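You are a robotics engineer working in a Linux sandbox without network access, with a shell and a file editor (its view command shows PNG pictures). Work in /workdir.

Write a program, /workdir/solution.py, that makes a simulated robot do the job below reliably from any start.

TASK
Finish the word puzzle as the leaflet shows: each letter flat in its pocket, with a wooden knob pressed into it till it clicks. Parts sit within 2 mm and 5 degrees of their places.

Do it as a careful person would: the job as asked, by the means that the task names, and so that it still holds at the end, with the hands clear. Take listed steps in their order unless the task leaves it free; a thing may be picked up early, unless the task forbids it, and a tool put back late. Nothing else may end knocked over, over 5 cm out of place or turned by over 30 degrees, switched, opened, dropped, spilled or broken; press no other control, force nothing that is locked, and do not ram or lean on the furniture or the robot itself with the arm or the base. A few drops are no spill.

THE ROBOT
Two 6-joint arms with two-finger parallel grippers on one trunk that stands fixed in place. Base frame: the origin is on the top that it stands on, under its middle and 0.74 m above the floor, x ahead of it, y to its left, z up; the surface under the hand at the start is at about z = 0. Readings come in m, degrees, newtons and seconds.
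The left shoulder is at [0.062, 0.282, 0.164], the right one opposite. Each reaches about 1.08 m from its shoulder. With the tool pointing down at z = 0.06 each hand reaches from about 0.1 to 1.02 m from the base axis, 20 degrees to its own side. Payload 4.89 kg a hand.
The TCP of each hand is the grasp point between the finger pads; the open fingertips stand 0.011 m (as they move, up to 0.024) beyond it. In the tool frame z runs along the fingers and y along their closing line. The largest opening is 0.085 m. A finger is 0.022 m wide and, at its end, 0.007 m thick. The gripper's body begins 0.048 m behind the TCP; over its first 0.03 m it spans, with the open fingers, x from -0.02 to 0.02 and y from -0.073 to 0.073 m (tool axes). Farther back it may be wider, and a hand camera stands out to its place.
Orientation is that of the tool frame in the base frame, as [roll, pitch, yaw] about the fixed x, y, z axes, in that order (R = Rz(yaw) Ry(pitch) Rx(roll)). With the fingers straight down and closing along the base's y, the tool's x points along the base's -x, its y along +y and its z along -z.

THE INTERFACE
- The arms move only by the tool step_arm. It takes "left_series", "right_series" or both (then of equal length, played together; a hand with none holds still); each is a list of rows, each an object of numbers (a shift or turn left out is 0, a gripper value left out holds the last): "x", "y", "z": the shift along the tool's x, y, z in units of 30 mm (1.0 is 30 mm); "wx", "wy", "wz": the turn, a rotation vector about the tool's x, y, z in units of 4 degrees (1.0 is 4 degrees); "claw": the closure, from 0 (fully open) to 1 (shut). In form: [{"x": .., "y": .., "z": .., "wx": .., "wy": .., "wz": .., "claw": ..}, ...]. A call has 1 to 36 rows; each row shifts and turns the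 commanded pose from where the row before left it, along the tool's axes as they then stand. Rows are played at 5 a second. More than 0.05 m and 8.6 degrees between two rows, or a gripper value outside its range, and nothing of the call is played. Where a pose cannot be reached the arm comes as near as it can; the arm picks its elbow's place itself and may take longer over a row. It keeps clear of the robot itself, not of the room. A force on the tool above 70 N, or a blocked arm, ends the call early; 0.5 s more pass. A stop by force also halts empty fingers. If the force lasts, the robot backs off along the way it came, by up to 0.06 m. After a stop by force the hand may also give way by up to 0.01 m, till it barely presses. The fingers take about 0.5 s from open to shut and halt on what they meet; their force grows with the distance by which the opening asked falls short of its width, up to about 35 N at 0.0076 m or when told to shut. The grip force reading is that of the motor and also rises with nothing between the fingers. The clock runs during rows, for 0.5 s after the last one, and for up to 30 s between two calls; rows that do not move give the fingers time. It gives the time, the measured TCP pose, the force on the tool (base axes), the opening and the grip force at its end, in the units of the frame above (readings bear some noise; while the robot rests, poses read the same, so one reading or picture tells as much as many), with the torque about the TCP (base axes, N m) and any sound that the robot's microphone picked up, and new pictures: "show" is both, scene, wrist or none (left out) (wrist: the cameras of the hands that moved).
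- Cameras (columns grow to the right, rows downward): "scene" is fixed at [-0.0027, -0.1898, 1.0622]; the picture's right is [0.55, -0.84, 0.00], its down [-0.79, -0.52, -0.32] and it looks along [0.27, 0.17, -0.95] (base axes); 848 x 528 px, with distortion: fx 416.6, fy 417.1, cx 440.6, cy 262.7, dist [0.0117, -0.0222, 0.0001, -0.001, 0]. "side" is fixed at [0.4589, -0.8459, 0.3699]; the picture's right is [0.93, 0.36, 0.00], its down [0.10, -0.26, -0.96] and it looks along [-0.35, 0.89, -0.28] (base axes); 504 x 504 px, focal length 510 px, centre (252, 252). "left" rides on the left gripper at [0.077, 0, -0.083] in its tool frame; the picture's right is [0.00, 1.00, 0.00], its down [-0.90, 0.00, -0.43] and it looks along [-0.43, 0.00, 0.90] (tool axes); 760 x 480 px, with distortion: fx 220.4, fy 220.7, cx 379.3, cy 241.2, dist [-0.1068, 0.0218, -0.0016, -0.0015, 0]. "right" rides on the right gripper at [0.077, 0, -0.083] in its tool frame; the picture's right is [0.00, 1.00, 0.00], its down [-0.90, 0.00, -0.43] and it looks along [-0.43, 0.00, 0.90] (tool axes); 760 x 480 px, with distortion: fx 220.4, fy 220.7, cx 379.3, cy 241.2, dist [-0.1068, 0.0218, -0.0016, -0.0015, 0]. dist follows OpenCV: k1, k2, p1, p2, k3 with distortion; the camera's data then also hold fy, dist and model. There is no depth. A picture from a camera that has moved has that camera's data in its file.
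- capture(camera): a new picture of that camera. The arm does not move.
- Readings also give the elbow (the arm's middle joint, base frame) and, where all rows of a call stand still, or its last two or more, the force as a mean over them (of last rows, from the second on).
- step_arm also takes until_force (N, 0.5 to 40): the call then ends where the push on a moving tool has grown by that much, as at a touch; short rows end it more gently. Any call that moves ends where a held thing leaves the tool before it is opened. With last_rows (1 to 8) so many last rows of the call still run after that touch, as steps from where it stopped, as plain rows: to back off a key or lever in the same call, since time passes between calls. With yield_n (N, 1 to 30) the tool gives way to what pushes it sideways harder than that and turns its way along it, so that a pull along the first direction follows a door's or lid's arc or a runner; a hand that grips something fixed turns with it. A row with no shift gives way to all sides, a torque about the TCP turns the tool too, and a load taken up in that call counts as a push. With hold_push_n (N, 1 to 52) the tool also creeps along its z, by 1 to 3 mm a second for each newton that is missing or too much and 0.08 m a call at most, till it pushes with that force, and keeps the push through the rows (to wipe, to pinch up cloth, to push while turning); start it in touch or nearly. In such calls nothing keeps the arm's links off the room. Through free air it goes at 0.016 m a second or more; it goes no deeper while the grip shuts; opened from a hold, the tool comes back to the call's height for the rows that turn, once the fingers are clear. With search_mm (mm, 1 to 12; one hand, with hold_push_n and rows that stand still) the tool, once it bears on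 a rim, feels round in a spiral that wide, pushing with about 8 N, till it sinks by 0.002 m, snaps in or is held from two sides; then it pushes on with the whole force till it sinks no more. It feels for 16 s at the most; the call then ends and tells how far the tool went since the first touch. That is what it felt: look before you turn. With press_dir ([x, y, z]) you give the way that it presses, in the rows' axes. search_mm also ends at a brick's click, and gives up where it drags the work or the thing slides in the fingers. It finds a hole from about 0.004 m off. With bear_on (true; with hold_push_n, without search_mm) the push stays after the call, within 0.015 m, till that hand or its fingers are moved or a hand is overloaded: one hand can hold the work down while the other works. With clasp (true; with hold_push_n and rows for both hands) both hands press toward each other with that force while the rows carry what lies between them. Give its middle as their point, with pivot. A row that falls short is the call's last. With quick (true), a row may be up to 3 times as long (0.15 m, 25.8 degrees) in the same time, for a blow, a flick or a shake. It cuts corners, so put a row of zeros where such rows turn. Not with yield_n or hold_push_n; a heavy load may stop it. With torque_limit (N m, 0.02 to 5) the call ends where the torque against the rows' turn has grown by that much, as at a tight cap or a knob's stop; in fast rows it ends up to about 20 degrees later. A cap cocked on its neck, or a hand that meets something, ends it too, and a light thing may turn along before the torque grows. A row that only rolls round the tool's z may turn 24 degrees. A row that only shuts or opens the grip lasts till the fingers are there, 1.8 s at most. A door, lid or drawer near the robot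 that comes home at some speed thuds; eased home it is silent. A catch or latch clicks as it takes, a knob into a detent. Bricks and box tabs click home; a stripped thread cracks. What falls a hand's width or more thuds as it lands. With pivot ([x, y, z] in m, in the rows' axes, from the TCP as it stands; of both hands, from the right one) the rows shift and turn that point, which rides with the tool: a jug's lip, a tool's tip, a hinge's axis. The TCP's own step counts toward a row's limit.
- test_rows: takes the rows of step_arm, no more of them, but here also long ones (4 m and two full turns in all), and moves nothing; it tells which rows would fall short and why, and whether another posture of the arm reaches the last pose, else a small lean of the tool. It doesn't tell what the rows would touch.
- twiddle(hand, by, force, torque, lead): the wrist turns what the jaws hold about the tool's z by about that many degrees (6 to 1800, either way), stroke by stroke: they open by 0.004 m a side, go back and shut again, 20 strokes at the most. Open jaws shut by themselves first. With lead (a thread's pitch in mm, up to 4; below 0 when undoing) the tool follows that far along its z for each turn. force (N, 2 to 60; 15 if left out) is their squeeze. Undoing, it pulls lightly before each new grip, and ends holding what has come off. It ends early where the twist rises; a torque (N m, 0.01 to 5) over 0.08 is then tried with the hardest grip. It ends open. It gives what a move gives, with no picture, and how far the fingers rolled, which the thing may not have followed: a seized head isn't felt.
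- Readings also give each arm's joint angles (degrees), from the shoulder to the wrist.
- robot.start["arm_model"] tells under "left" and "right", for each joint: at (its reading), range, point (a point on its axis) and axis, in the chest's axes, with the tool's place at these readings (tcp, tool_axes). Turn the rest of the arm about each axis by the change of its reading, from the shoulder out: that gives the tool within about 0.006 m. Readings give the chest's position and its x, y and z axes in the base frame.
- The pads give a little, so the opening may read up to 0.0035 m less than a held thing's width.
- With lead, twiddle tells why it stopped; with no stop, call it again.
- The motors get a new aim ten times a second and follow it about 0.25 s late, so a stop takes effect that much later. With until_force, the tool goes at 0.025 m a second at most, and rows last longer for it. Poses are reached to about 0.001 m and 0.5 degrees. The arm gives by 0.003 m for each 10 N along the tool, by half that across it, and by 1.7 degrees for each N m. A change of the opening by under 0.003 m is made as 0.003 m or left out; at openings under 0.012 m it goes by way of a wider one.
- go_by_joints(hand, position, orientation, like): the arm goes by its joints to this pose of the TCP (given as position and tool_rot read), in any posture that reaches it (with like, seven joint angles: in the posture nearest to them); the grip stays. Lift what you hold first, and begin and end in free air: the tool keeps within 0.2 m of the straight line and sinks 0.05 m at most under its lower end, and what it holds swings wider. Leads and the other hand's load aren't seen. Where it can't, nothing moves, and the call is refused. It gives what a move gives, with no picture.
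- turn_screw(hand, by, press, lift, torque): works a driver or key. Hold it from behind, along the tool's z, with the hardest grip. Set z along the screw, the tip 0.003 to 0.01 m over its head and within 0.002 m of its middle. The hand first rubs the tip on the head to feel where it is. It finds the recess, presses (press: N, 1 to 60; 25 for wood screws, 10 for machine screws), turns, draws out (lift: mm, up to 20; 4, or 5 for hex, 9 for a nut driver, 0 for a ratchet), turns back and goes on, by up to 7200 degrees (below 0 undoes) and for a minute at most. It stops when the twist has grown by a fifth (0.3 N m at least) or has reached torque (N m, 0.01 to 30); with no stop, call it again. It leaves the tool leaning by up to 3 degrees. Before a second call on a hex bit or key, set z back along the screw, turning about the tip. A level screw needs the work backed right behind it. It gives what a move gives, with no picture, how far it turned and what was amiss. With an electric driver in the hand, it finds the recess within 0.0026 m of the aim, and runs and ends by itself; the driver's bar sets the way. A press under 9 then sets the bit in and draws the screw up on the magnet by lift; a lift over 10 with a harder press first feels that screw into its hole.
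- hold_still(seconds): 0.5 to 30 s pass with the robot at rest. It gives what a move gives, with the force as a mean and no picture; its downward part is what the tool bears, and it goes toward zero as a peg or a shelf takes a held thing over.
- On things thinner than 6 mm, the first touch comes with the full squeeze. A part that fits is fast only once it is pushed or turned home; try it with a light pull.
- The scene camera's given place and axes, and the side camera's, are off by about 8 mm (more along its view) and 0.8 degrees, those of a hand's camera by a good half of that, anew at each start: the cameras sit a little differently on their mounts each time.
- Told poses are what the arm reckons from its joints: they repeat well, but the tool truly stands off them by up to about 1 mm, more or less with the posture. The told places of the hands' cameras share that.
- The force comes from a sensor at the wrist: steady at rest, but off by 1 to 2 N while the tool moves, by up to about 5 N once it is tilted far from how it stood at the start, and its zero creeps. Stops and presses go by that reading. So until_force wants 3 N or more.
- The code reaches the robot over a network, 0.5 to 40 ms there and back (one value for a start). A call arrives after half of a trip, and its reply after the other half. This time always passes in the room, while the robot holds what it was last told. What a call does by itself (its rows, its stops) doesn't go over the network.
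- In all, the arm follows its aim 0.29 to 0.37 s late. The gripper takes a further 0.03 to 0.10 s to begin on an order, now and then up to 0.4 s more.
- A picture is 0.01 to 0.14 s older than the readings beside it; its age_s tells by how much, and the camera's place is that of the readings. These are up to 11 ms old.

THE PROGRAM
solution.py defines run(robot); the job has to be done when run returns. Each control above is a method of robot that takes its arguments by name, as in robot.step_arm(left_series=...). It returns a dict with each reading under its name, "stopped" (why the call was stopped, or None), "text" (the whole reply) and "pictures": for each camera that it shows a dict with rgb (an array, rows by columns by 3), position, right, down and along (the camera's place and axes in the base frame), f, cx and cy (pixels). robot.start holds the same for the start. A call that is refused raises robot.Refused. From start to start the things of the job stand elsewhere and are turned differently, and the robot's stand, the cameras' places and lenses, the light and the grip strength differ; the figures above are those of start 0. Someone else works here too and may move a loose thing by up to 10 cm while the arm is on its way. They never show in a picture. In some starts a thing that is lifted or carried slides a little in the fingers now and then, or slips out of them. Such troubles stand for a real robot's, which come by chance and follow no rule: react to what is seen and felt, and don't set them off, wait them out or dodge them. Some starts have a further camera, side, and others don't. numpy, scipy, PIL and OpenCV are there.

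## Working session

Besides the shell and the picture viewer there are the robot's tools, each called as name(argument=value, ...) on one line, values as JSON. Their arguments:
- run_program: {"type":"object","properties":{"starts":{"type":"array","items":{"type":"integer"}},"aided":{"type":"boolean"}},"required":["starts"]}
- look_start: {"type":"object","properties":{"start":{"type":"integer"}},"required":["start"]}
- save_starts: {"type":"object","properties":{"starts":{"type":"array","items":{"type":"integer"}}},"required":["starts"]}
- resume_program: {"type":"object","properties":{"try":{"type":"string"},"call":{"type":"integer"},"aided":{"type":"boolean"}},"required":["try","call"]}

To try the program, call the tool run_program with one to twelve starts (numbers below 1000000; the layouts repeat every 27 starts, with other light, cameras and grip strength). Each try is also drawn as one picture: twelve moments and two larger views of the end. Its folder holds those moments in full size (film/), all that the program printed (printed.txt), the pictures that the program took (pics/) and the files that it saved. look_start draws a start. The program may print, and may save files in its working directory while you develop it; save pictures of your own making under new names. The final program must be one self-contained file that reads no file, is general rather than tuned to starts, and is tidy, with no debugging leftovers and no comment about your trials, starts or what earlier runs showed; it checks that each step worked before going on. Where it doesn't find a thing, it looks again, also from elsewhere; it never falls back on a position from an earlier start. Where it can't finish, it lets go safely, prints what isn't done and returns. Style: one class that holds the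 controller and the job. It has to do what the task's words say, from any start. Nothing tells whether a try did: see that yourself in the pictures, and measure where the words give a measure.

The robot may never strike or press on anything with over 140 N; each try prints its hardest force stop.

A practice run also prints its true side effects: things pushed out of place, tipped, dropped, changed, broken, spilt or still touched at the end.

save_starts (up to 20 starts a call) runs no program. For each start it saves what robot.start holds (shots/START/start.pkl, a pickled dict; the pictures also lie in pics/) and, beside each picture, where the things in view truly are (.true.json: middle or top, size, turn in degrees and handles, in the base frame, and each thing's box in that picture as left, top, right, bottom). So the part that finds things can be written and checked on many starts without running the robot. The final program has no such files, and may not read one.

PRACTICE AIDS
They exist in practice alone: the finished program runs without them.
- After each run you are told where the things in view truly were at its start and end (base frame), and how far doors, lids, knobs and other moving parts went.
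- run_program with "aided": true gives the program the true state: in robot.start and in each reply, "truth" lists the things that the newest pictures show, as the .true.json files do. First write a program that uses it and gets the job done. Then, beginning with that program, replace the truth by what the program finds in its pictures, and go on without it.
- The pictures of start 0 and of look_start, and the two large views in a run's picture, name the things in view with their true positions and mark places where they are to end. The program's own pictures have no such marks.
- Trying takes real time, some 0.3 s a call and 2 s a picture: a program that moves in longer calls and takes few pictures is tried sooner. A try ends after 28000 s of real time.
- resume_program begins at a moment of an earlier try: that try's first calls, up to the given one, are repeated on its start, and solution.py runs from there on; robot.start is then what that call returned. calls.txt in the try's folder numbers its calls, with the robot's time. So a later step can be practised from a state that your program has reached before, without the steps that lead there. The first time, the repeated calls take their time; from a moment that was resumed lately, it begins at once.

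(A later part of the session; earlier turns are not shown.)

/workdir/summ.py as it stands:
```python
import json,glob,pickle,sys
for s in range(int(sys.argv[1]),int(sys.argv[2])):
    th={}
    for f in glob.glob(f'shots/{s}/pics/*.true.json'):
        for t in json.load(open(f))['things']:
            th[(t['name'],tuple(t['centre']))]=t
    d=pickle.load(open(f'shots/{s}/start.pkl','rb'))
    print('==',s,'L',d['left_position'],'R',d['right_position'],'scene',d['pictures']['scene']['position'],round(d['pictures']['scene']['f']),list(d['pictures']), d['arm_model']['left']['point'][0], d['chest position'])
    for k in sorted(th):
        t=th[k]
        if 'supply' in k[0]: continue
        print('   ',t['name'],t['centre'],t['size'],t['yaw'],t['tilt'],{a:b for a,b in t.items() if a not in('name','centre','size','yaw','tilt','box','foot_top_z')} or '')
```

```bash
cd /workdir; python3 summ.py 12 32 | cut -c1-150 | sed 's/\[0.015, 0.015, 0.028\]//; s/\[0.0[0-9]*, 0.066, 0.011\]//'; cat > mont.py <<'E'
import cv2,sys,numpy as np
def mont(files,out,cols,w,labels=None):
    ims=[]
    for i,f in enumerate(files):
        im=cv2.imread(f) if isinstance(f,str) else f
        h=int(im.shape[0]*w/im.shape[1]); im=cv2.resize(im,(w,h),interpolation=cv2.INTER_AREA if w<im.shape[1] else cv2.INTER_CUBIC)
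        if labels: cv2.putText(im,str(labels[i]),(5,20),0,.6,(0,0,255),2)
        ims.append(im)
    H=max(i.shape[0] for i in ims)
    ims=[cv2.copyMakeBorder(i,0,H-i.shape[0],0,0,0) for i in ims]
    while len(ims)%cols: ims.append(np.zeros_like(ims[0]))
    cv2.imwrite(out,np.vstack([np.hstack(ims[i:i+cols]) for i in range(0,len(ims),cols)]))
if __name__=='__main__':
    mont(sys.argv[4:],sys.argv[1],int(sys.argv[2]),int(sys.argv[3]),[f.split('/')[1][:8]+'/'+f.split('/')[-1][:-4] for f in sys.argv[4:]])
E
mkdir -p v; python3 mont.py v/m1.png 3 640 shots/{2,3,4,5,6,7,8,9,10,11,12,13}/pics/000_scene.png
```

```text
== 12 L [0.5316, 0.6068, 0.2681] R [0.561, -0.0168, 0.3215] scene [-0.1499  0.0416  1.4809] 721 ['scene', 'right', 'left', 'side'] [0.06, 0.42, 0.0] [
    blue letter [0.278, -0.252, 0.006]  49.0 0 
    green letter [0.095, 0.295, 0.006]  30.0 0 
    knob block [0.335, 0.06, 0.009] [0.19, 0.044, 0.017] -90.0 0 
    leaflet [0.549, 0.084, 0.133] [0.42, 0.193, 0.265] -92.0 0 
    red letter [0.155, -0.169, 0.006]  -6.0 0 
    wooden knob [0.106, 0.045, 0.006]  161.0 83 
    wooden knob [0.3, -0.002, 0.006]  142.0 83 
    wooden knob [0.304, 0.111, 0.006]  -179.0 83 
    wooden knob [0.378, 0.099, 0.006]  163.0 83 
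    yellow letter [0.323, 0.278, 0.006]  123.0 0 
== 13 L [0.4773, 0.4206, 0.2587] R [0.5588, -0.0455, 0.2823] scene [-0.1732 -0.0305  1.2515] 725 ['scene', 'right', 'left', 'side'] [0.06, 0.42, 0.0] 
    blue letter [0.309, -0.058, 0.006]  93.0 0 
    green letter [0.426, 0.121, 0.006]  -20.0 0 
    knob block [0.335, 0.16, 0.009] [0.19, 0.044, 0.017] -90.0 0 
    leaflet [0.595, 0.218, 0.133] [0.42, 0.193, 0.265] -86.0 0 
    puzzle board [0.215, 0.16, 0.006] [0.29, 0.11, 0.011] -90.0 0 
    red letter [0.421, 0.003, 0.006]  -97.0 0 
    wooden knob [0.148, 0.0, 0.006]  88.0 83 
    wooden knob [0.193, 0.03, 0.018]  84.0 83 
    wooden knob [0.263, -0.119, 0.006]  -96.0 83 
    wooden knob [0.378, 0.294, 0.007]  106.0 83 
    yellow letter [0.081, 0.294, 0.006]  -51.0 0 
== 14 L [0.5415, 0.4351, 0.2997] R [0.5455, -0.1301, 0.3188] scene [-0.0291  0.0538  1.0553] 458 ['scene', 'right', 'left', 'side'] [0.06, 0.42, 0.0] 
    blue letter [0.012, 0.132, 0.006]  17.0 0 
    green letter [0.321, 0.34, 0.006]  -167.0 0 
    leaflet [0.525, 0.211, 0.133] [0.42, 0.193, 0.265] -94.0 0 
    red letter [0.101, -0.054, 0.006]  -8.0 0 
    wooden knob [0.159, 0.228, 0.018]  29.0 83 
    wooden knob [0.3, -0.108, 0.006]  -26.0 83 
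    wooden knob [0.339, 0.149, 0.006]  -152.0 83 
    wooden knob [0.367, -0.065, 0.006]  21.0 83 
    yellow letter [0.191, 0.383, 0.006]  -90.0 0 
== 15 L [0.5209, 0.498, 0.2664] R [0.5607, -0.0245, 0.3032] scene [ 0.047  -0.0399  1.0159] 470 ['scene', 'right', 'left', 'side'] [0.06, 0.42, 0.0] [
    blue letter [0.148, -0.116, 0.006]  34.0 0 
    green letter [0.262, 0.349, 0.006]  24.0 0 
    knob block [0.385, 0.11, 0.009] [0.19, 0.044, 0.017] -90.0 0 
    leaflet [0.645, 0.117, 0.133] [0.42, 0.193, 0.265] -91.0 0 
    puzzle board [0.265, 0.11, 0.006] [0.29, 0.11, 0.011] -90.0 0 
    red letter [0.278, -0.152, 0.006]  -68.0 0 
    wooden knob [0.145, 0.264, 0.006]  73.0 83 
    wooden knob [0.196, 0.066, 0.01]  -111.0 103 
    wooden knob [0.45, 0.313, 0.006]  169.0 83 
    wooden knob [0.463, 0.052, 0.006]  -3.0 83 
    yellow letter [0.483, 0.164, 0.006]  -95.0 0 
== 16 L [0.32, 0.7925, 0.3066] R [0.4739, 0.0264, 0.2787] scene [0.5425 0.43   1.0568] 584 ['scene', 'right', 'left', 'side'] [0.06, 0.42, 0.0] [-0.0,
    blue letter [0.193, -0.13, 0.006]  62.0 0 
    green letter [0.43, 0.439, 0.006]  -178.0 0 
    knob block [0.385, 0.21, 0.009] [0.19, 0.044, 0.017] -90.0 0 
    leaflet [0.62, 0.163, 0.133] [0.42, 0.193, 0.265] -89.0 0 
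    puzzle board [0.265, 0.21, 0.006] [0.29, 0.11, 0.011] -90.0 0 
    red letter [0.082, 0.095, 0.006]  -93.0 0 
    wooden knob [0.176, 0.241, 0.006]  171.0 83 
    wooden knob [0.297, 0.031, 0.006]  154.0 83 
    wooden knob [0.403, 0.502, 0.006]  173.0 83 
    wooden knob [0.47, 0.285, 0.006]  52.0 83 
    yellow letter [0.264, 0.405, 0.006]  -69.0 0 
== 17 L [0.5224, 0.5159, 0.2639] R [0.4734, 0.0454, 0.287] scene [ 0.0955 -0.0341  1.0642] 429 ['scene', 'right', 'left', 'side'] [0.06, 0.42, 0.0] [-
    blue letter [0.385, -0.179, 0.006]  119.0 0 
    green letter [0.262, 0.4, 0.006]  179.0 0 
    knob block [0.385, 0.11, 0.009] [0.19, 0.044, 0.017] -90.0 0 
    leaflet [0.627, -0.009, 0.133] [0.42, 0.193, 0.265] -95.0 0 
    puzzle board [0.265, 0.11, 0.006] [0.29, 0.11, 0.011] -90.0 0 
    red letter [0.18, -0.14, 0.006]  111.0 0 
    wooden knob [0.303, -0.044, 0.007]  -125.0 83 
    wooden knob [0.303, 0.075, 0.018]  -155.0 82 
    wooden knob [0.361, -0.042, 0.006]  135.0 83 
    wooden knob [0.38, 0.4, 0.007]  -29.0 83 
    yellow letter [0.475, 0.264, 0.006]  -147.0 0 
== 18 L [0.4923, 0.567, 0.2512] R [0.4734, 0.0353, 0.2833] scene [0.1444 0.3056 1.0086] 725 ['scene', 'right', 'left', 'side'] [0.06, 0.42, 0.0] [-0.0
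    blue letter [0.476, 0.022, 0.006]  -112.0 0 
    green letter [0.489, 0.337, 0.006]  -91.0 0 
    knob block [0.385, 0.16, 0.009] [0.19, 0.044, 0.017] -90.0 0 
    leaflet [0.665, 0.116, 0.133] [0.42, 0.193, 0.265] -90.0 0 
    puzzle board [0.265, 0.16, 0.006] [0.29, 0.11, 0.011] -90.0 0 
    red letter [0.35, -0.035, 0.006]  6.0 0 
    wooden knob [0.212, -0.089, 0.006]  -51.0 83 
    wooden knob [0.289, 0.082, 0.013]  119.0 93 
    wooden knob [0.39, 0.304, 0.006]  168.0 83 
    wooden knob [0.422, 0.158, 0.006]  52.0 83 
    yellow letter [0.184, 0.388, 0.006]  90.0 0 
== 19 L [0.5399, 0.3534, 0.2708] R [0.5512, -0.1038, 0.2385] scene [0.1084 0.1274 0.9675] 574 ['scene', 'right', 'left', 'side'] [0.06, 0.42, 0.0] [-0
    blue letter [0.103, -0.008, 0.006]  26.0 0 
    green letter [0.438, 0.303, 0.006]  7.0 0 
    knob block [0.385, 0.11, 0.009] [0.19, 0.044, 0.017] -90.0 0 
    leaflet [0.627, 0.18, 0.133] [0.42, 0.193, 0.265] -95.0 0 
    puzzle board [0.265, 0.11, 0.006] [0.29, 0.11, 0.011] -90.0 0 
    red letter [0.322, -0.123, 0.006]  -91.0 0 
    wooden knob [0.279, -0.015, 0.018]  153.0 83 
    wooden knob [0.378, 0.235, 0.007]  -34.0 83 
    wooden knob [0.396, -0.166, 0.006]  13.0 83 
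    wooden knob [0.486, -0.01, 0.006]  -27.0 83 
    yellow letter [0.302, 0.384, 0.006]  136.0 0 
== 20 L [0.4839, 0.5338, 0.3281] R [0.388, 0.0155, 0.3318] scene [0.0109 0.0171 1.0933] 514 ['scene', 'right', 'left', 'side'] [0.06, 0.42, 0.0] [0.0,
    blue letter [0.215, -0.204, 0.006]  102.0 0 
    green letter [0.298, 0.308, 0.006]  -164.0 0 
    knob block [0.335, 0.06, 0.009] [0.19, 0.044, 0.017] -90.0 0 
    leaflet [0.597, 0.048, 0.133] [0.42, 0.193, 0.265] -93.0 0 
    puzzle board [0.215, 0.06, 0.006] [0.29, 0.11, 0.011] -90.0 0 
    red letter [0.425, -0.033, 0.006]  99.0 0 
    wooden knob [0.093, 0.083, 0.007]  -158.0 83 
    wooden knob [0.148, 0.213, 0.006]  121.0 83 
    wooden knob [0.166, -0.126, 0.006]  74.0 83 
    wooden knob [0.373, -0.16, 0.006]  -72.0 83 
    yellow letter [0.054, 0.281, 0.006]  -3.0 0 
== 21 L [0.5084, 0.5297, 0.3162] R [0.3853, 0.0484, 0.3012] scene [0.5416 0.496  1.3855] 725 ['scene', 'right', 'left', 'side'] [0.06, 0.42, 0.0] [-0.
    blue letter [0.256, -0.114, 0.006]  -1.0 0 
    green letter [0.276, 0.343, 0.006]  158.0 0 
    knob block [0.371, 0.217, 0.009] [0.19, 0.044, 0.017] -98.0 0 
    leaflet [0.606, 0.16, 0.133] [0.42, 0.193, 0.265] -75.0 0 
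    puzzle board [0.265, 0.11, 0.006] [0.29, 0.11, 0.011] -90.0 0 
    red letter [0.111, -0.14, 0.006]  -153.0 0 
    wooden knob [0.168, 0.136, 0.006]  72.0 83 
    wooden knob [0.195, 0.042, 0.006]  -133.0 83 
    wooden knob [0.238, 0.156, 0.014]  -54.0 60 
    wooden knob [0.404, 0.244, 0.006]  159.0 83 
    yellow letter [0.198, 0.352, 0.006]  1.0 0 
== 22 L [0.6227, 0.1986, 0.2644] R [0.5016, -0.2508, 0.3323] scene [0.4202 0.1051 1.0271] 465 ['scene', 'right', 'left', 'side'] [0.06, 0.42, 0.0] [-0
    blue letter [0.353, -0.238, 0.006]  -169.0 0 
    green letter [0.341, 0.189, 0.006]  171.0 0 
    knob block [0.353, 0.01, 0.009] [0.19, 0.044, 0.017] -85.0 0 
    leaflet [0.538, 0.16, 0.133] [0.42, 0.193, 0.265] -89.0 0 
    red letter [0.103, -0.091, 0.006]  -41.0 0 
    wooden knob [0.103, -0.081, 0.017]  -115.0 97 
    wooden knob [0.191, 0.238, 0.006]  73.0 83 
    wooden knob [0.281, -0.203, 0.006]  -25.0 83 
    wooden knob [0.391, 0.087, 0.006]  -73.0 83 
    yellow letter [0.271, 0.337, 0.006]  -142.0 0 
== 23 L [0.5513, 0.4514, 0.274] R [0.5616, -0.0204, 0.3288] scene [ 0.5518 -0.1181  1.0555] 725 ['scene', 'right', 'left', 'side'] [0.06, 0.42, 0.0] [
    blue letter [0.306, -0.164, 0.006]  -137.0 0 
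    green letter [0.261, 0.348, 0.006]  -42.0 0 
    knob block [0.335, 0.06, 0.009] [0.19, 0.044, 0.017] -90.0 0 
    leaflet [0.586, 0.107, 0.133] [0.42, 0.193, 0.265] -90.0 0 
    red letter [0.137, -0.282, 0.006]  -124.0 0 
    wooden knob [0.069, 0.219, 0.017]  -143.0 85 
    wooden knob [0.18, -0.099, 0.006]  -31.0 83 
    wooden knob [0.402, 0.256, 0.006]  19.0 83 
    wooden knob [0.413, 0.2, 0.006]  -37.0 83 
    yellow letter [0.078, 0.244, 0.006]  -48.0 0 
== 24 L [0.4648, 0.4628, 0.2772] R [0.4745, -0.005, 0.2774] scene [ 0.0071 -0.1552  1.0324] 468 ['scene', 'right', 'left', 'side'] [0.06, 0.42, 0.0] [
    blue letter [0.262, -0.147, 0.006]  -81.0 0 
    green letter [0.329, 0.213, 0.006]  -31.0 0 
    knob block [0.285, 0.06, 0.009] [0.19, 0.044, 0.017] -90.0 0 
    leaflet [0.55, 0.09, 0.133] [0.42, 0.193, 0.265] -94.0 0 
    puzzle board [0.165, 0.06, 0.006] [0.29, 0.11, 0.011] -90.0 0 
    red letter [0.043, -0.109, 0.006]  -1.0 0 
    wooden knob [0.097, 0.144, 0.006]  -157.0 83 
    wooden knob [0.118, -0.131, 0.006]  -37.0 83 
    wooden knob [0.156, 0.259, 0.006]  30.0 83 
    wooden knob [0.22, 0.216, 0.006]  68.0 83 
    yellow letter [-0.007, 0.164, 0.006]  91.0 0 
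== 25 L [0.5731, 0.4313, 0.2541] R [0.635, -0.1403, 0.265] scene [ 0.0929 -0.0958  1.0871] 448 ['scene', 'right', 'left', 'side'] [0.06, 0.42, 0.0] [0
    blue letter [0.316, -0.108, 0.006]  51.0 0 
    green letter [0.203, 0.362, 0.006]  -122.0 0 
    knob block [0.385, 0.11, 0.009] [0.19, 0.044, 0.017] -90.0 0 
    leaflet [0.632, 0.137, 0.133] [0.42, 0.193, 0.265] -91.0 0 
    red letter [0.066, -0.163, 0.006]  154.0 0 
    wooden knob [0.153, 0.119, 0.006]  159.0 83 
    wooden knob [0.195, 0.016, 0.006]  -71.0 83 
    wooden knob [0.374, 0.301, 0.006]  -39.0 83 
    wooden knob [0.469, -0.022, 0.006]  -127.0 83 
    yellow letter [0.116, 0.262, 0.006]  23.0 0 
== 26 L [0.5792, 0.3391, 0.3321] R [0.5531, -0.0911, 0.2589] scene [ 0.0884 -0.1125  0.9969] 520 ['scene', 'right', 'left', 'side'] [0.06, 0.42, 0.0] 
    blue letter [0.418, -0.093, 0.006]  -17.0 0 
    green letter [0.249, 0.385, 0.006]  -125.0 0 
    knob block [0.335, 0.06, 0.009] [0.19, 0.044, 0.017] -90.0 0 
    leaflet [0.584, 0.007, 0.133] [0.42, 0.193, 0.265] -90.0 0 
    puzzle board [0.215, 0.06, 0.006] [0.29, 0.11, 0.011] -90.0 0 
    red letter [0.261, -0.213, 0.006]  -66.0 0 
    wooden knob [0.119, 0.287, 0.006]  74.0 83 
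    wooden knob [0.281, -0.034, 0.014]  -6.0 180 
    wooden knob [0.376, 0.202, 0.006]  146.0 83 
    wooden knob [0.396, -0.221, 0.006]  -14.0 83 
    yellow letter [0.254, 0.283, 0.006]  95.0 0 
== 27 L [0.6737, 0.3671, 0.2485] R [0.6045, -0.2039, 0.3063] scene [-0.0205 -0.2129  1.0914] 433 ['scene', 'right', 'left', 'side'] [0.06, 0.42, 0.0] 
    blue letter [0.395, -0.107, 0.006]  -153.0 0 
    green letter [0.353, 0.335, 0.006]  -172.0 0 
    leaflet [0.564, 0.132, 0.133] [0.42, 0.193, 0.265] -87.0 0 
    red letter [0.056, -0.127, 0.006]  134.0 0 
    wooden knob [0.11, 0.151, 0.006]  54.0 83 
    wooden knob [0.193, 0.104, 0.013]  -26.0 67 
    wooden knob [0.253, 0.038, 0.017]  72.0 83 
    wooden knob [0.325, -0.259, 0.006]  -73.0 83 
    yellow letter [0.122, 0.298, 0.006]  174.0 0 
== 28 L [0.5043, 0.6071, 0.2957] R [0.4671, 0.0851, 0.3232] scene [ 0.0959 -0.0435  1.0122] 508 ['scene', 'right', 'left', 'side'] [0.06, 0.42, 0.0] [
    blue letter [0.342, -0.01, 0.006]  -152.0 0 
    green letter [0.445, 0.444, 0.006]  171.0 0 
    knob block [0.385, 0.21, 0.009] [0.19, 0.044, 0.017] -90.0 0 
    leaflet [0.629, 0.234, 0.133] [0.42, 0.193, 0.265] -98.0 0 
    puzzle board [0.265, 0.21, 0.006] [0.29, 0.11, 0.011] -90.0 0 
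    red letter [0.113, -0.002, 0.006]  92.0 0 
    wooden knob [0.154, 0.325, 0.006]  -108.0 83 
    wooden knob [0.23, 0.002, 0.006]  -126.0 83 
    wooden knob [0.243, 0.166, 0.016]  -32.0 114 
    wooden knob [0.271, 0.448, 0.006]  -148.0 83 
    yellow letter [0.456, 0.186, 0.006]  177.0 0 
== 29 L [0.5642, 0.4046, 0.3395] R [0.5552, -0.0805, 0.2672] scene [0.0375 0.0608 1.1072] 452 ['scene', 'right', 'left', 'side'] [0.06, 0.42, 0.0] [-0
    blue letter [0.378, -0.126, 0.006]  -7.0 0 
    green letter [0.287, 0.325, 0.006]  72.0 0 
    knob block [0.335, 0.06, 0.009] [0.19, 0.044, 0.017] -90.0 0 
    leaflet [0.572, 0.09, 0.133] [0.42, 0.193, 0.265] -83.0 0 
    red letter [0.046, -0.095, 0.006]  -77.0 0 
    wooden knob [0.103, -0.118, 0.006]  -122.0 83 
    wooden knob [0.365, 0.214, 0.006]  -136.0 83 
    wooden knob [0.399, 0.043, 0.006]  -82.0 83 
    wooden knob [0.399, 0.141, 0.006]  -26.0 83 
    yellow letter [0.083, 0.203, 0.006]  25.0 0 
== 30 L [0.4658, 0.3884, 0.2452] R [0.5917, -0.1113, 0.2656] scene [-0.0387  0.164   0.9358] 547 ['scene', 'right', 'left', 'side'] [0.06, 0.42, 0.0] 
    blue letter [0.363, -0.173, 0.006]  82.0 0 
    green letter [0.277, 0.281, 0.006]  115.0 0 
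    knob block [0.375, 0.063, 0.009] [0.19, 0.044, 0.017] -85.0 0 
    leaflet [0.58, 0.007, 0.133] [0.42, 0.193, 0.265] -95.0 0 
    red letter [0.257, -0.151, 0.006]  -160.0 0 
    wooden knob [0.166, -0.187, 0.006]  -50.0 83 
    wooden knob [0.331, 0.214, 0.006]  -31.0 83 
    wooden knob [0.405, 0.19, 0.006]  147.0 83 
    wooden knob [0.408, 0.036, 0.006]  40.0 83 
    yellow letter [0.08, 0.091, 0.006]  55.0 0 
== 31 L [0.5668, 0.4164, 0.2964] R [0.5576, -0.061, 0.3096] scene [ 0.1607 -0.0592  0.9849] 435 ['scene', 'right', 'left', 'side'] [0.06, 0.42, 0.0] [
    blue letter [0.462, 0.042, 0.006]  -151.0 0 
    green letter [0.354, 0.317, 0.006]  -32.0 0 
    knob block [0.388, 0.076, 0.009] [0.19, 0.044, 0.017] -96.0 0 
    leaflet [0.663, 0.113, 0.133] [0.42, 0.193, 0.265] -91.0 0 
    red letter [0.259, -0.113, 0.006]  102.0 0 
    wooden knob [0.197, -0.072, 0.006]  -159.0 83 
    wooden knob [0.423, 0.076, 0.006]  11.0 83 
    wooden knob [0.427, 0.384, 0.006]  -44.0 83 
    wooden knob [0.453, 0.234, 0.006]  -125.0 83 
    yellow letter [0.196, 0.461, 0.006]  108.0 0 
```

View /workdir/v/m1.png

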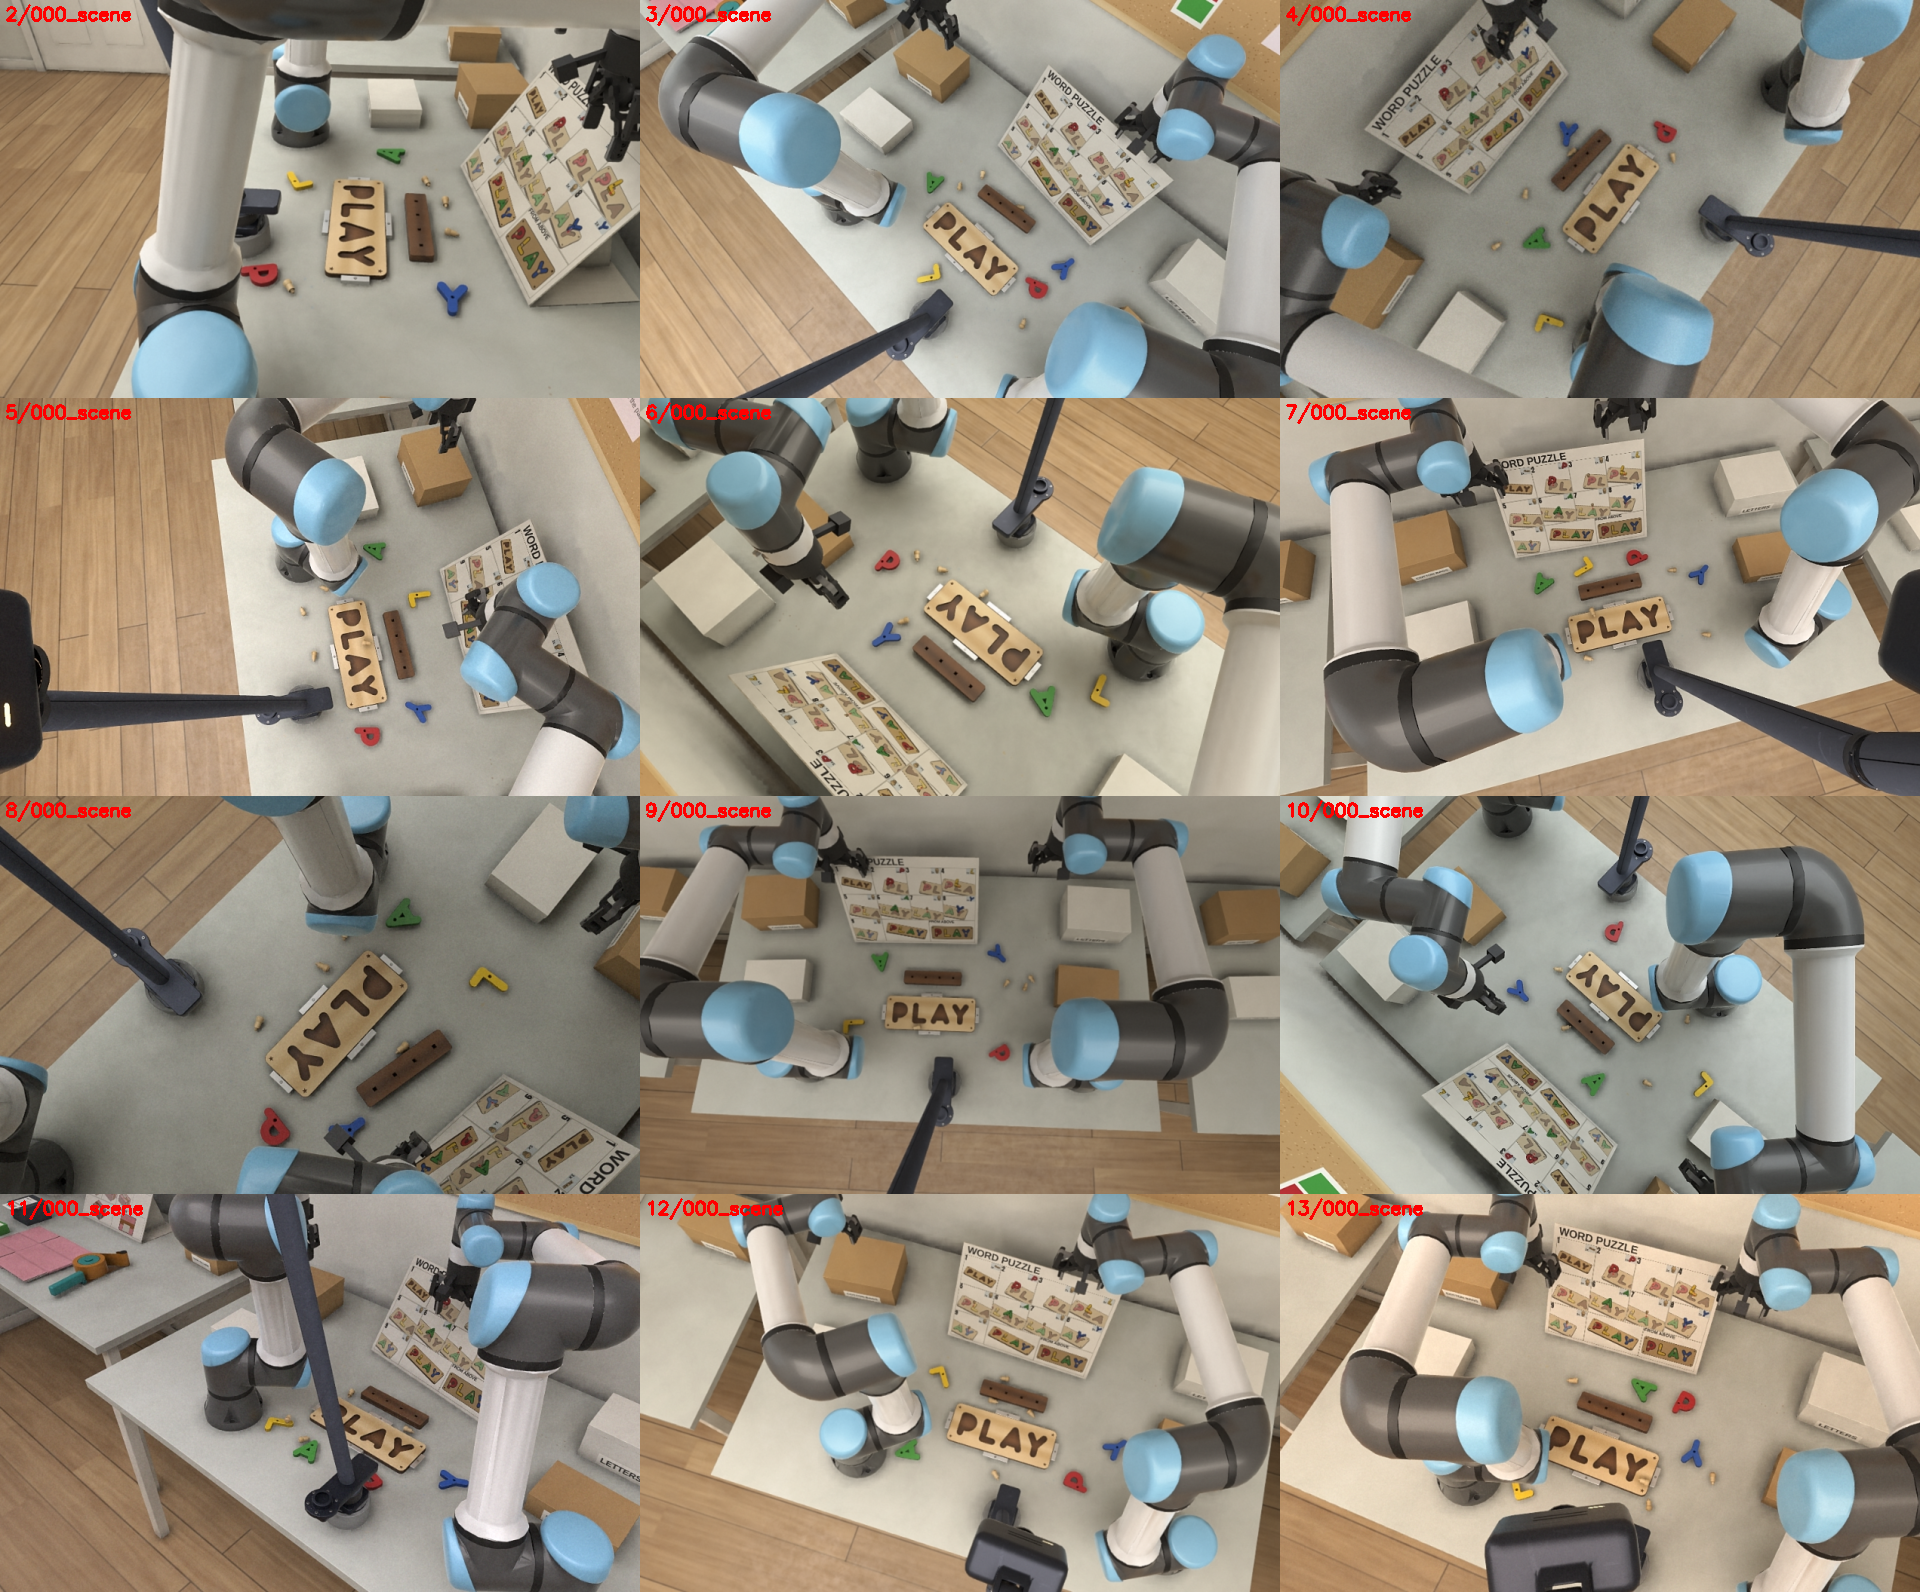

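```bash
cd /workdir; cat > xlib.py <<'E'
import numpy as np, cv2, pickle
from scipy.spatial.transform import Rotation as Rot
def rpy(r): return Rot.from_euler('xyz',r,degrees=True).as_matrix()
def Rz(a): return Rot.from_euler('z',a,degrees=True).as_matrix()
def Ry(a): return Rot.from_euler('y',a,degrees=True).as_matrix()
def Rx(a): return Rot.from_euler('x',a,degrees=True).as_matrix()
DOWN=np.diag([-1.,1,-1])
def down(yaw=0,tilt=0): return Rz(yaw)@DOWN@Ry(tilt)
class X:
    def __init__(s,robot):
        s.r=robot; s.st=dict(robot.start); s.n=0
    def up(s,o):
        s.st.update(o); return o
    def pose(s,h): return np.array(s.st[h+'_position']),rpy(s.st[h+'_tool_rot'])
    def rows(s,h,p,R,step=.03,ang=6,claw=None):
        p0,R0=s.pose(h); p=np.array(p,float)
        rv=Rot.from_matrix(R0.T@R).as_rotvec()
        n=max(1,int(np.ceil(max(np.linalg.norm(p-p0)/step,np.degrees(np.linalg.norm(rv))/ang))))
        rows=[];Rc=R0
        for i in range(n):
            d=Rc.T@(p-p0)/n/.03; w=np.degrees(rv)/n/4
            rows.append(dict(x=d[0],y=d[1],z=d[2],wx=w[0],wy=w[1],wz=w[2]))
            if claw is not None: rows[-1]['claw']=claw
            Rc=Rc@Rot.from_rotvec(rv/n).as_matrix()
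        return rows
    def go(s,h,p,R=None,step=.03,ang=6,claw=None,**k):
        if R is None: R=s.pose(h)[1]
        rows=s.rows(h,p,R,step,ang,claw)
        for i in range(0,len(rows),36):
            o=s.up(s.r.step_arm(**{h+'_series':rows[i:i+36]},**k))
            if o['stopped']: print('STOP',o['stopped']); break
        q,Q=s.pose(h)
        print(h,'->',np.round(p,4),'err mm',np.round((q-p)*1e3,1),'deg',round(np.degrees(Rot.from_matrix(Q.T@R).magnitude()),2),'F',o[h+'_wrist_force'],'q',o[h+'_joint angles'],'t',o['time_s'])
        return o
    def claw(s,h,c,n=1):
        o=s.up(s.r.step_arm(**{h+'_series':[{'claw':c}]*n})); print('claw',c,o[h+'_opening'],o[h+'_grip_force'],o['stopped']); return o
    def cap(s,c,name=None):
        o=s.r.capture(camera=c); p=o['pictures'][c]
        p['tool']={h:(s.st[h+'_position'],s.st[h+'_tool_rot'],s.st[h+'_opening']) for h in('left','right')}
        pickle.dump(p,open(f'cap_{s.n:03d}_{name or c}.pkl','wb')); s.n+=1
        return o
    def campose(s,campos,R):
        return np.array(campos)-R@np.array([.077,0,-.083])
E
cat > body.py <<'E'
def run(robot):
    x=X(robot)
    h='right'
    o=x.go(h,[.40,.05,.33]); print(o['text']); print(list(o))
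    # leaflet
    for y in (.12,.24,.35):
        R=down(0,-30)
        print(R[:,2])
        x.go(h,x.campose([.40,y,.26],R),R)
        o=x.cap(h)
    print(o['text']); print(list(o))
    R=down(0,25)
    x.go(h,x.campose([.33,.15,.25],R),R); x.cap(h)
    x.go(h,x.campose([.265,.15,.16],R),R); x.cap(h)
    x.go(h,x.campose([.265,.25,.16],R),R); x.cap(h)
    x.go(h,x.campose([.385,.21,.17],R),R); x.cap(h)
    R=down(0,0)
    x.go(h,[.34,-.01,.1],R)
    x.go(h,[.342,-.01,.035],R); x.cap(h)
    x.go(h,[.23,.002,.035],R); x.cap(h)
    x.go(h,[.25,.002,.025],R); x.cap(h)
    x.go(h,[.25,.002,.15],R)
E
cat xlib.py body.py > solution.py
```

```text
(no output)
```

run_program(starts=[1], aided=true)

```text
start 1: the program ran to its end; ended at 21 s after 23 calls; force stops 0; side effects: none; picture: runs/004_start1/film.png
truly, at the start (base frame, m): red letter middle [0.113, -0.002, 0.006], turned 92.0 degrees; yellow letter middle [0.456, 0.186, 0.006], turned 177.0 degrees; green letter middle [0.445, 0.444, 0.006], turned 171.0 degrees; blue letter middle [0.342, -0.01, 0.006], turned -152.0 degrees; wooden knob middle [0.23, 0.002, 0.006], turned -126.0 degrees; wooden knob middle [0.154, 0.325, 0.006], turned -108.0 degrees; wooden knob middle [0.243, 0.166, 0.016], turned -32.0 degrees; wooden knob middle [0.271, 0.448, 0.006], turned -148.0 degrees; leaflet middle [0.629, 0.234, 0.133], turned -98.0 degrees; knob block middle [0.385, 0.21, 0.009], turned -90.0 degrees; white supply box middle [0.35, 0.71, 0.028], turned -87.0 degrees; puzzle board middle [0.265, 0.21, 0.006], turned -90.0 degrees; brown supply box middle [0.62, 0.73, 0.05], turned -85.0 degrees; brown supply box middle [0.36, -0.29, 0.028], turned -94.0 degrees
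truly, at the end (base frame, m): red letter middle [0.113, -0.002, 0.006], turned 92.0 degrees; yellow letter middle [0.456, 0.186, 0.006], turned 177.0 degrees; green letter middle [0.445, 0.444, 0.006], turned 171.0 degrees; blue letter middle [0.342, -0.01, 0.006], turned -152.0 degrees; wooden knob middle [0.23, 0.002, 0.006], turned -126.0 degrees; wooden knob middle [0.154, 0.325, 0.006], turned -108.0 degrees; wooden knob middle [0.243, 0.166, 0.016], turned -32.0 degrees; wooden knob middle [0.271, 0.448, 0.006], turned -148.0 degrees; puzzle board middle [0.265, 0.21, 0.006], turned -90.0 degrees; knob block middle [0.385, 0.21, 0.009], turned -90.0 degrees; brown supply box middle [0.36, -0.29, 0.028], turned -94.0 degrees; white supply box middle [0.35, 0.71, 0.028], turned -87.0 degrees; brown supply box middle [0.62, 0.73, 0.05], turned -85.0 degrees; leaflet middle [0.629, 0.234, 0.133], turned -98.0 degrees
ning: 0.0852
right_grip_force: 0.1
right_joint angles: [40.8, 9.7, 0.0, 82.0, 91.8, 90.1, 40.7]
right_elbow: [0.1092, -0.3681, 0.583]
right joints allow a turn about the tool's z of: [130.0, -210.0]
chest position: [0.0, -0.0002, 0.1638]
chest axes: [[1.0, 0.0, 0.0], [0.0, 1.0, 0.0], [0.0, 0.0, 1.0]]
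['stopped', 'text', 'time_s', 'left_position', 'left_tool_rot', 'left_wrist_force', 'left_torque', 'left_opening', 'left_grip_force', 'left_joint angles', 'left_elbow', 'right_position', 'right_tool_rot', 'right_wrist_force', 'right_torque', 'right_opening', 'right_grip_force', 'right_joint angles', 'right_elbow', "right joints allow a turn about the tool's z of", 'chest position', 'chest axes', 'truth', 'pictures']
[ 0.5        0.        -0.8660254]
right -> [0.5082 0.12   0.2266] err mm [-0.4  0.4 -0.1] deg 0.2 F [-1.2, 0.2, -0.3] q [46.6, 22.8, 0.0, 90.8, 135.2, 111.2, 42.6] t 3.2
[ 0.5        0.        -0.8660254]
right -> [0.5082 0.24   0.2266] err mm [ 0.4 -0.1  0.3] deg 0.28 F [-0.8, -0.2, -0.7] q [53.2, 36.4, 0.0, 68.6, 123.8, 113.7, 49.1] t 4.7
[ 0.5        0.        -0.8660254]
right -> [0.5082 0.35   0.2266] err mm [-1.1 -0.1 -0.2] deg 0.28 F [-0.7, 0.0, -0.6] q [57.8, 52.8, 0.0, 39.1, 108.8, 115.1, 54.0] t 6.2
taken
['stopped', 'text', 'taken', 'truth', 'pictures']
right -> [0.3647 0.15   0.1422] err mm [ 1.3 -0.1 -1.1] deg 0.62 F [1.3, -0.2, 0.1] q [43.3, 31.6, 0.0, 78.4, 91.8, 73.0, 40.4] t 8.9
right -> [0.2997 0.15   0.0522] err mm [-0.5 -0.9 -0. ] deg 0.37 F [0.8, -0.2, 0.5] q [47.3, 32.8, 0.0, 91.2, 106.3, 71.6, 44.2] t 10.5
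right -> [0.2997 0.25   0.0522] err mm [-0.1  0.3 -0.5] deg 0.57 F [1.0, -0.2, 0.3] q [52.8, 43.8, 0.0, 72.2, 99.9, 70.7, 50.0] t 12.0
right -> [0.4197 0.21   0.0622] err mm [ 0.2 -0.3 -0.3] deg 0.15 F [0.7, 0.1, 0.1] q [43.9, 46.6, 0.0, 64.7, 92.9, 73.0, 41.0] t 13.7
right -> [ 0.34 -0.01  0.1 ] err mm [-0.5 -0.1 -0.6] deg 0.25 F [0.3, 0.4, 0.2] q [40.0, 9.4, 0.0, 118.7, 128.0, 89.8, 40.1] t 16.0
right -> [ 0.342 -0.01   0.035] err mm [ 0.2  0.  -0.2] deg 0.14 F [0.4, -0.1, 0.0] q [39.9, 16.5, 0.0, 122.3, 138.9, 90.1, 40.0] t 17.3
right -> [0.23  0.002 0.035] err mm [-0.8  0.   0.2] deg 0.22 F [0.4, 0.2, 0.2] q [51.1, 11.6, 0.0, 129.0, 140.8, 90.2, 51.2] t 18.8
right -> [0.25  0.002 0.025] err mm [ 0.8  0.6 -0.3] deg 0.1 F [0.1, 0.2, 0.4] q [48.9, 14.0, 0.0, 128.1, 142.1, 90.0, 49.0] t 19.7
right -> [0.25  0.002 0.15 ] err mm [-0.3 -0.3  0.2] deg 0.17 F [0.4, 0.0, -0.4] q [49.0, 0.4, 0.0, 119.7, 120.3, 90.0, 49.1] t 21.4
```

```bash
cd /workdir; ls runs/004_start1 runs/004_start1/pics; cat runs/004_start1/calls.txt | cut -c1-200 | head -30; python3 mont.py v/a.png 1 1520 runs/004_start1/pics/00[1-2]_right.png
```

```text
runs/004_start1:
calls.txt
cap_000_right.pkl
cap_001_right.pkl
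cap_002_right.pkl
cap_003_right.pkl
cap_004_right.pkl
cap_005_right.pkl
cap_006_right.pkl
cap_007_right.pkl
cap_008_right.pkl
cap_009_right.pkl
film
film.png
pics
printed.txt
solution.py

runs/004_start1/pics:
000_left.json
000_left.png
000_right.json
000_right.png
000_scene.json
000_scene.png
000_side.json
000_side.png
003_right.json
003_right.png
005_right.json
005_right.png
008_right.json
008_right.png
010_right.json
010_right.png
012_right.json
012_right.png
015_right.json
015_right.png
017_right.json
017_right.png
021_right.json
021_right.png
023_right.json
023_right.png
025_right.json
025_right.png
1 1.3 s step_arm
2 3.2 s step_arm
3 3.2 s capture
4 4.7 s step_arm
5 4.8 s capture
6 6.2 s step_arm
7 6.3 s capture
8 8.9 s step_arm
9 9.0 s capture
10 10.5 s step_arm
11 10.5 s capture
12 12.0 s step_arm
13 12.0 s capture
14 13.7 s step_arm
15 13.7 s capture
16 16.0 s step_arm
17 17.3 s step_arm
18 17.3 s capture
19 18.8 s step_arm
20 18.8 s capture
21 19.7 s step_arm
22 19.8 s capture
23 21.4 s step_arm[ WARN:0@0.009] global loadsave.cpp:275 findDecoder imread_('runs/004_start1/pics/00[1-2]_right.png'): can't open/read file: check file path/integrity
Traceback (most recent call last):
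  File "/workdir/mont.py", line 14, in <module>
    mont(sys.argv[4:],sys.argv[1],int(sys.argv[2]),int(sys.argv[3]),[f.split('/')[1][:8]+'/'+f.split('/')[-1][:-4] for f in sys.argv[4:]])
    ~~~~^^^^^^^^^^^^^^^^^^^^^^^^^^^^^^^^^^^^^^^^^^^^^^^^^^^^^^^^^^^^^^^^^^^^^^^^^^^^^^^^^^^^^^^^^^^^^^^^^^^^^^^^^^^^^^^^^^^^^^^^^^^^^^^^^^
  File "/workdir/mont.py", line 6, in mont
    h=int(im.shape[0]*w/im.shape[1]); im=cv2.resize(im,(w,h),interpolation=cv2.INTER_AREA if w<im.shape[1] else cv2.INTER_CUBIC)
          ^^^^^^^^
AttributeError: 'NoneType' object has no attribute 'shape'
```

View /workdir/runs/004_start1/film.png

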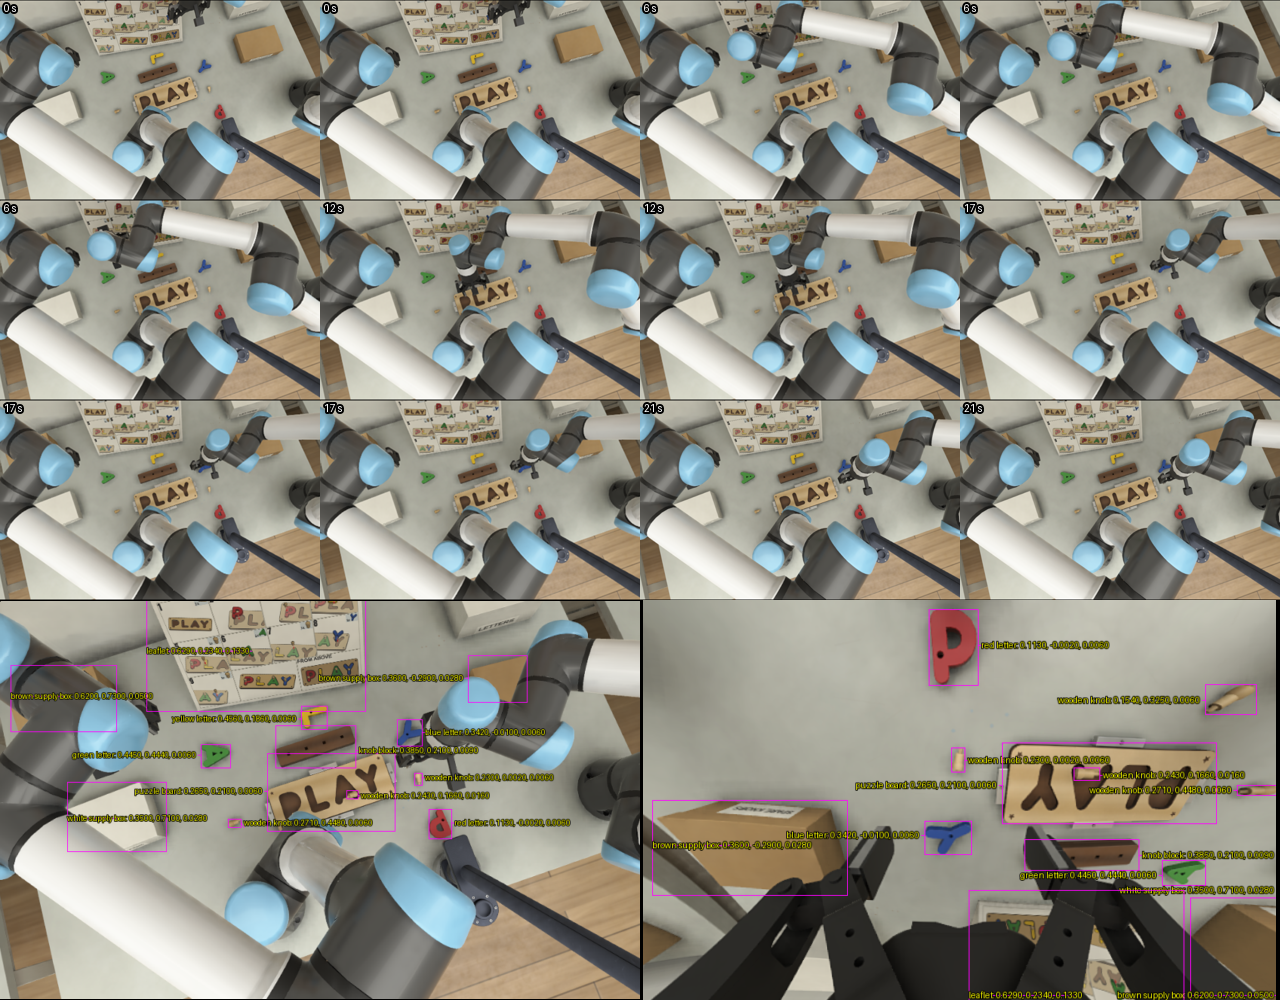

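```bash
cd /workdir; python3 -c "
import cv2
from mont import mont
d='runs/004_start1/pics/'
mont([cv2.imread(d+f'{n}_right.png')[::-1,::-1][60:,100:660] for n in ('003','005','008')],'v/a.png',2,1000)
mont([cv2.imread(d+f'{n}_right.png') for n in ('012','015','017','021','023','025')],'v/b.png',2,950)
"
```

```text
(no output)
```

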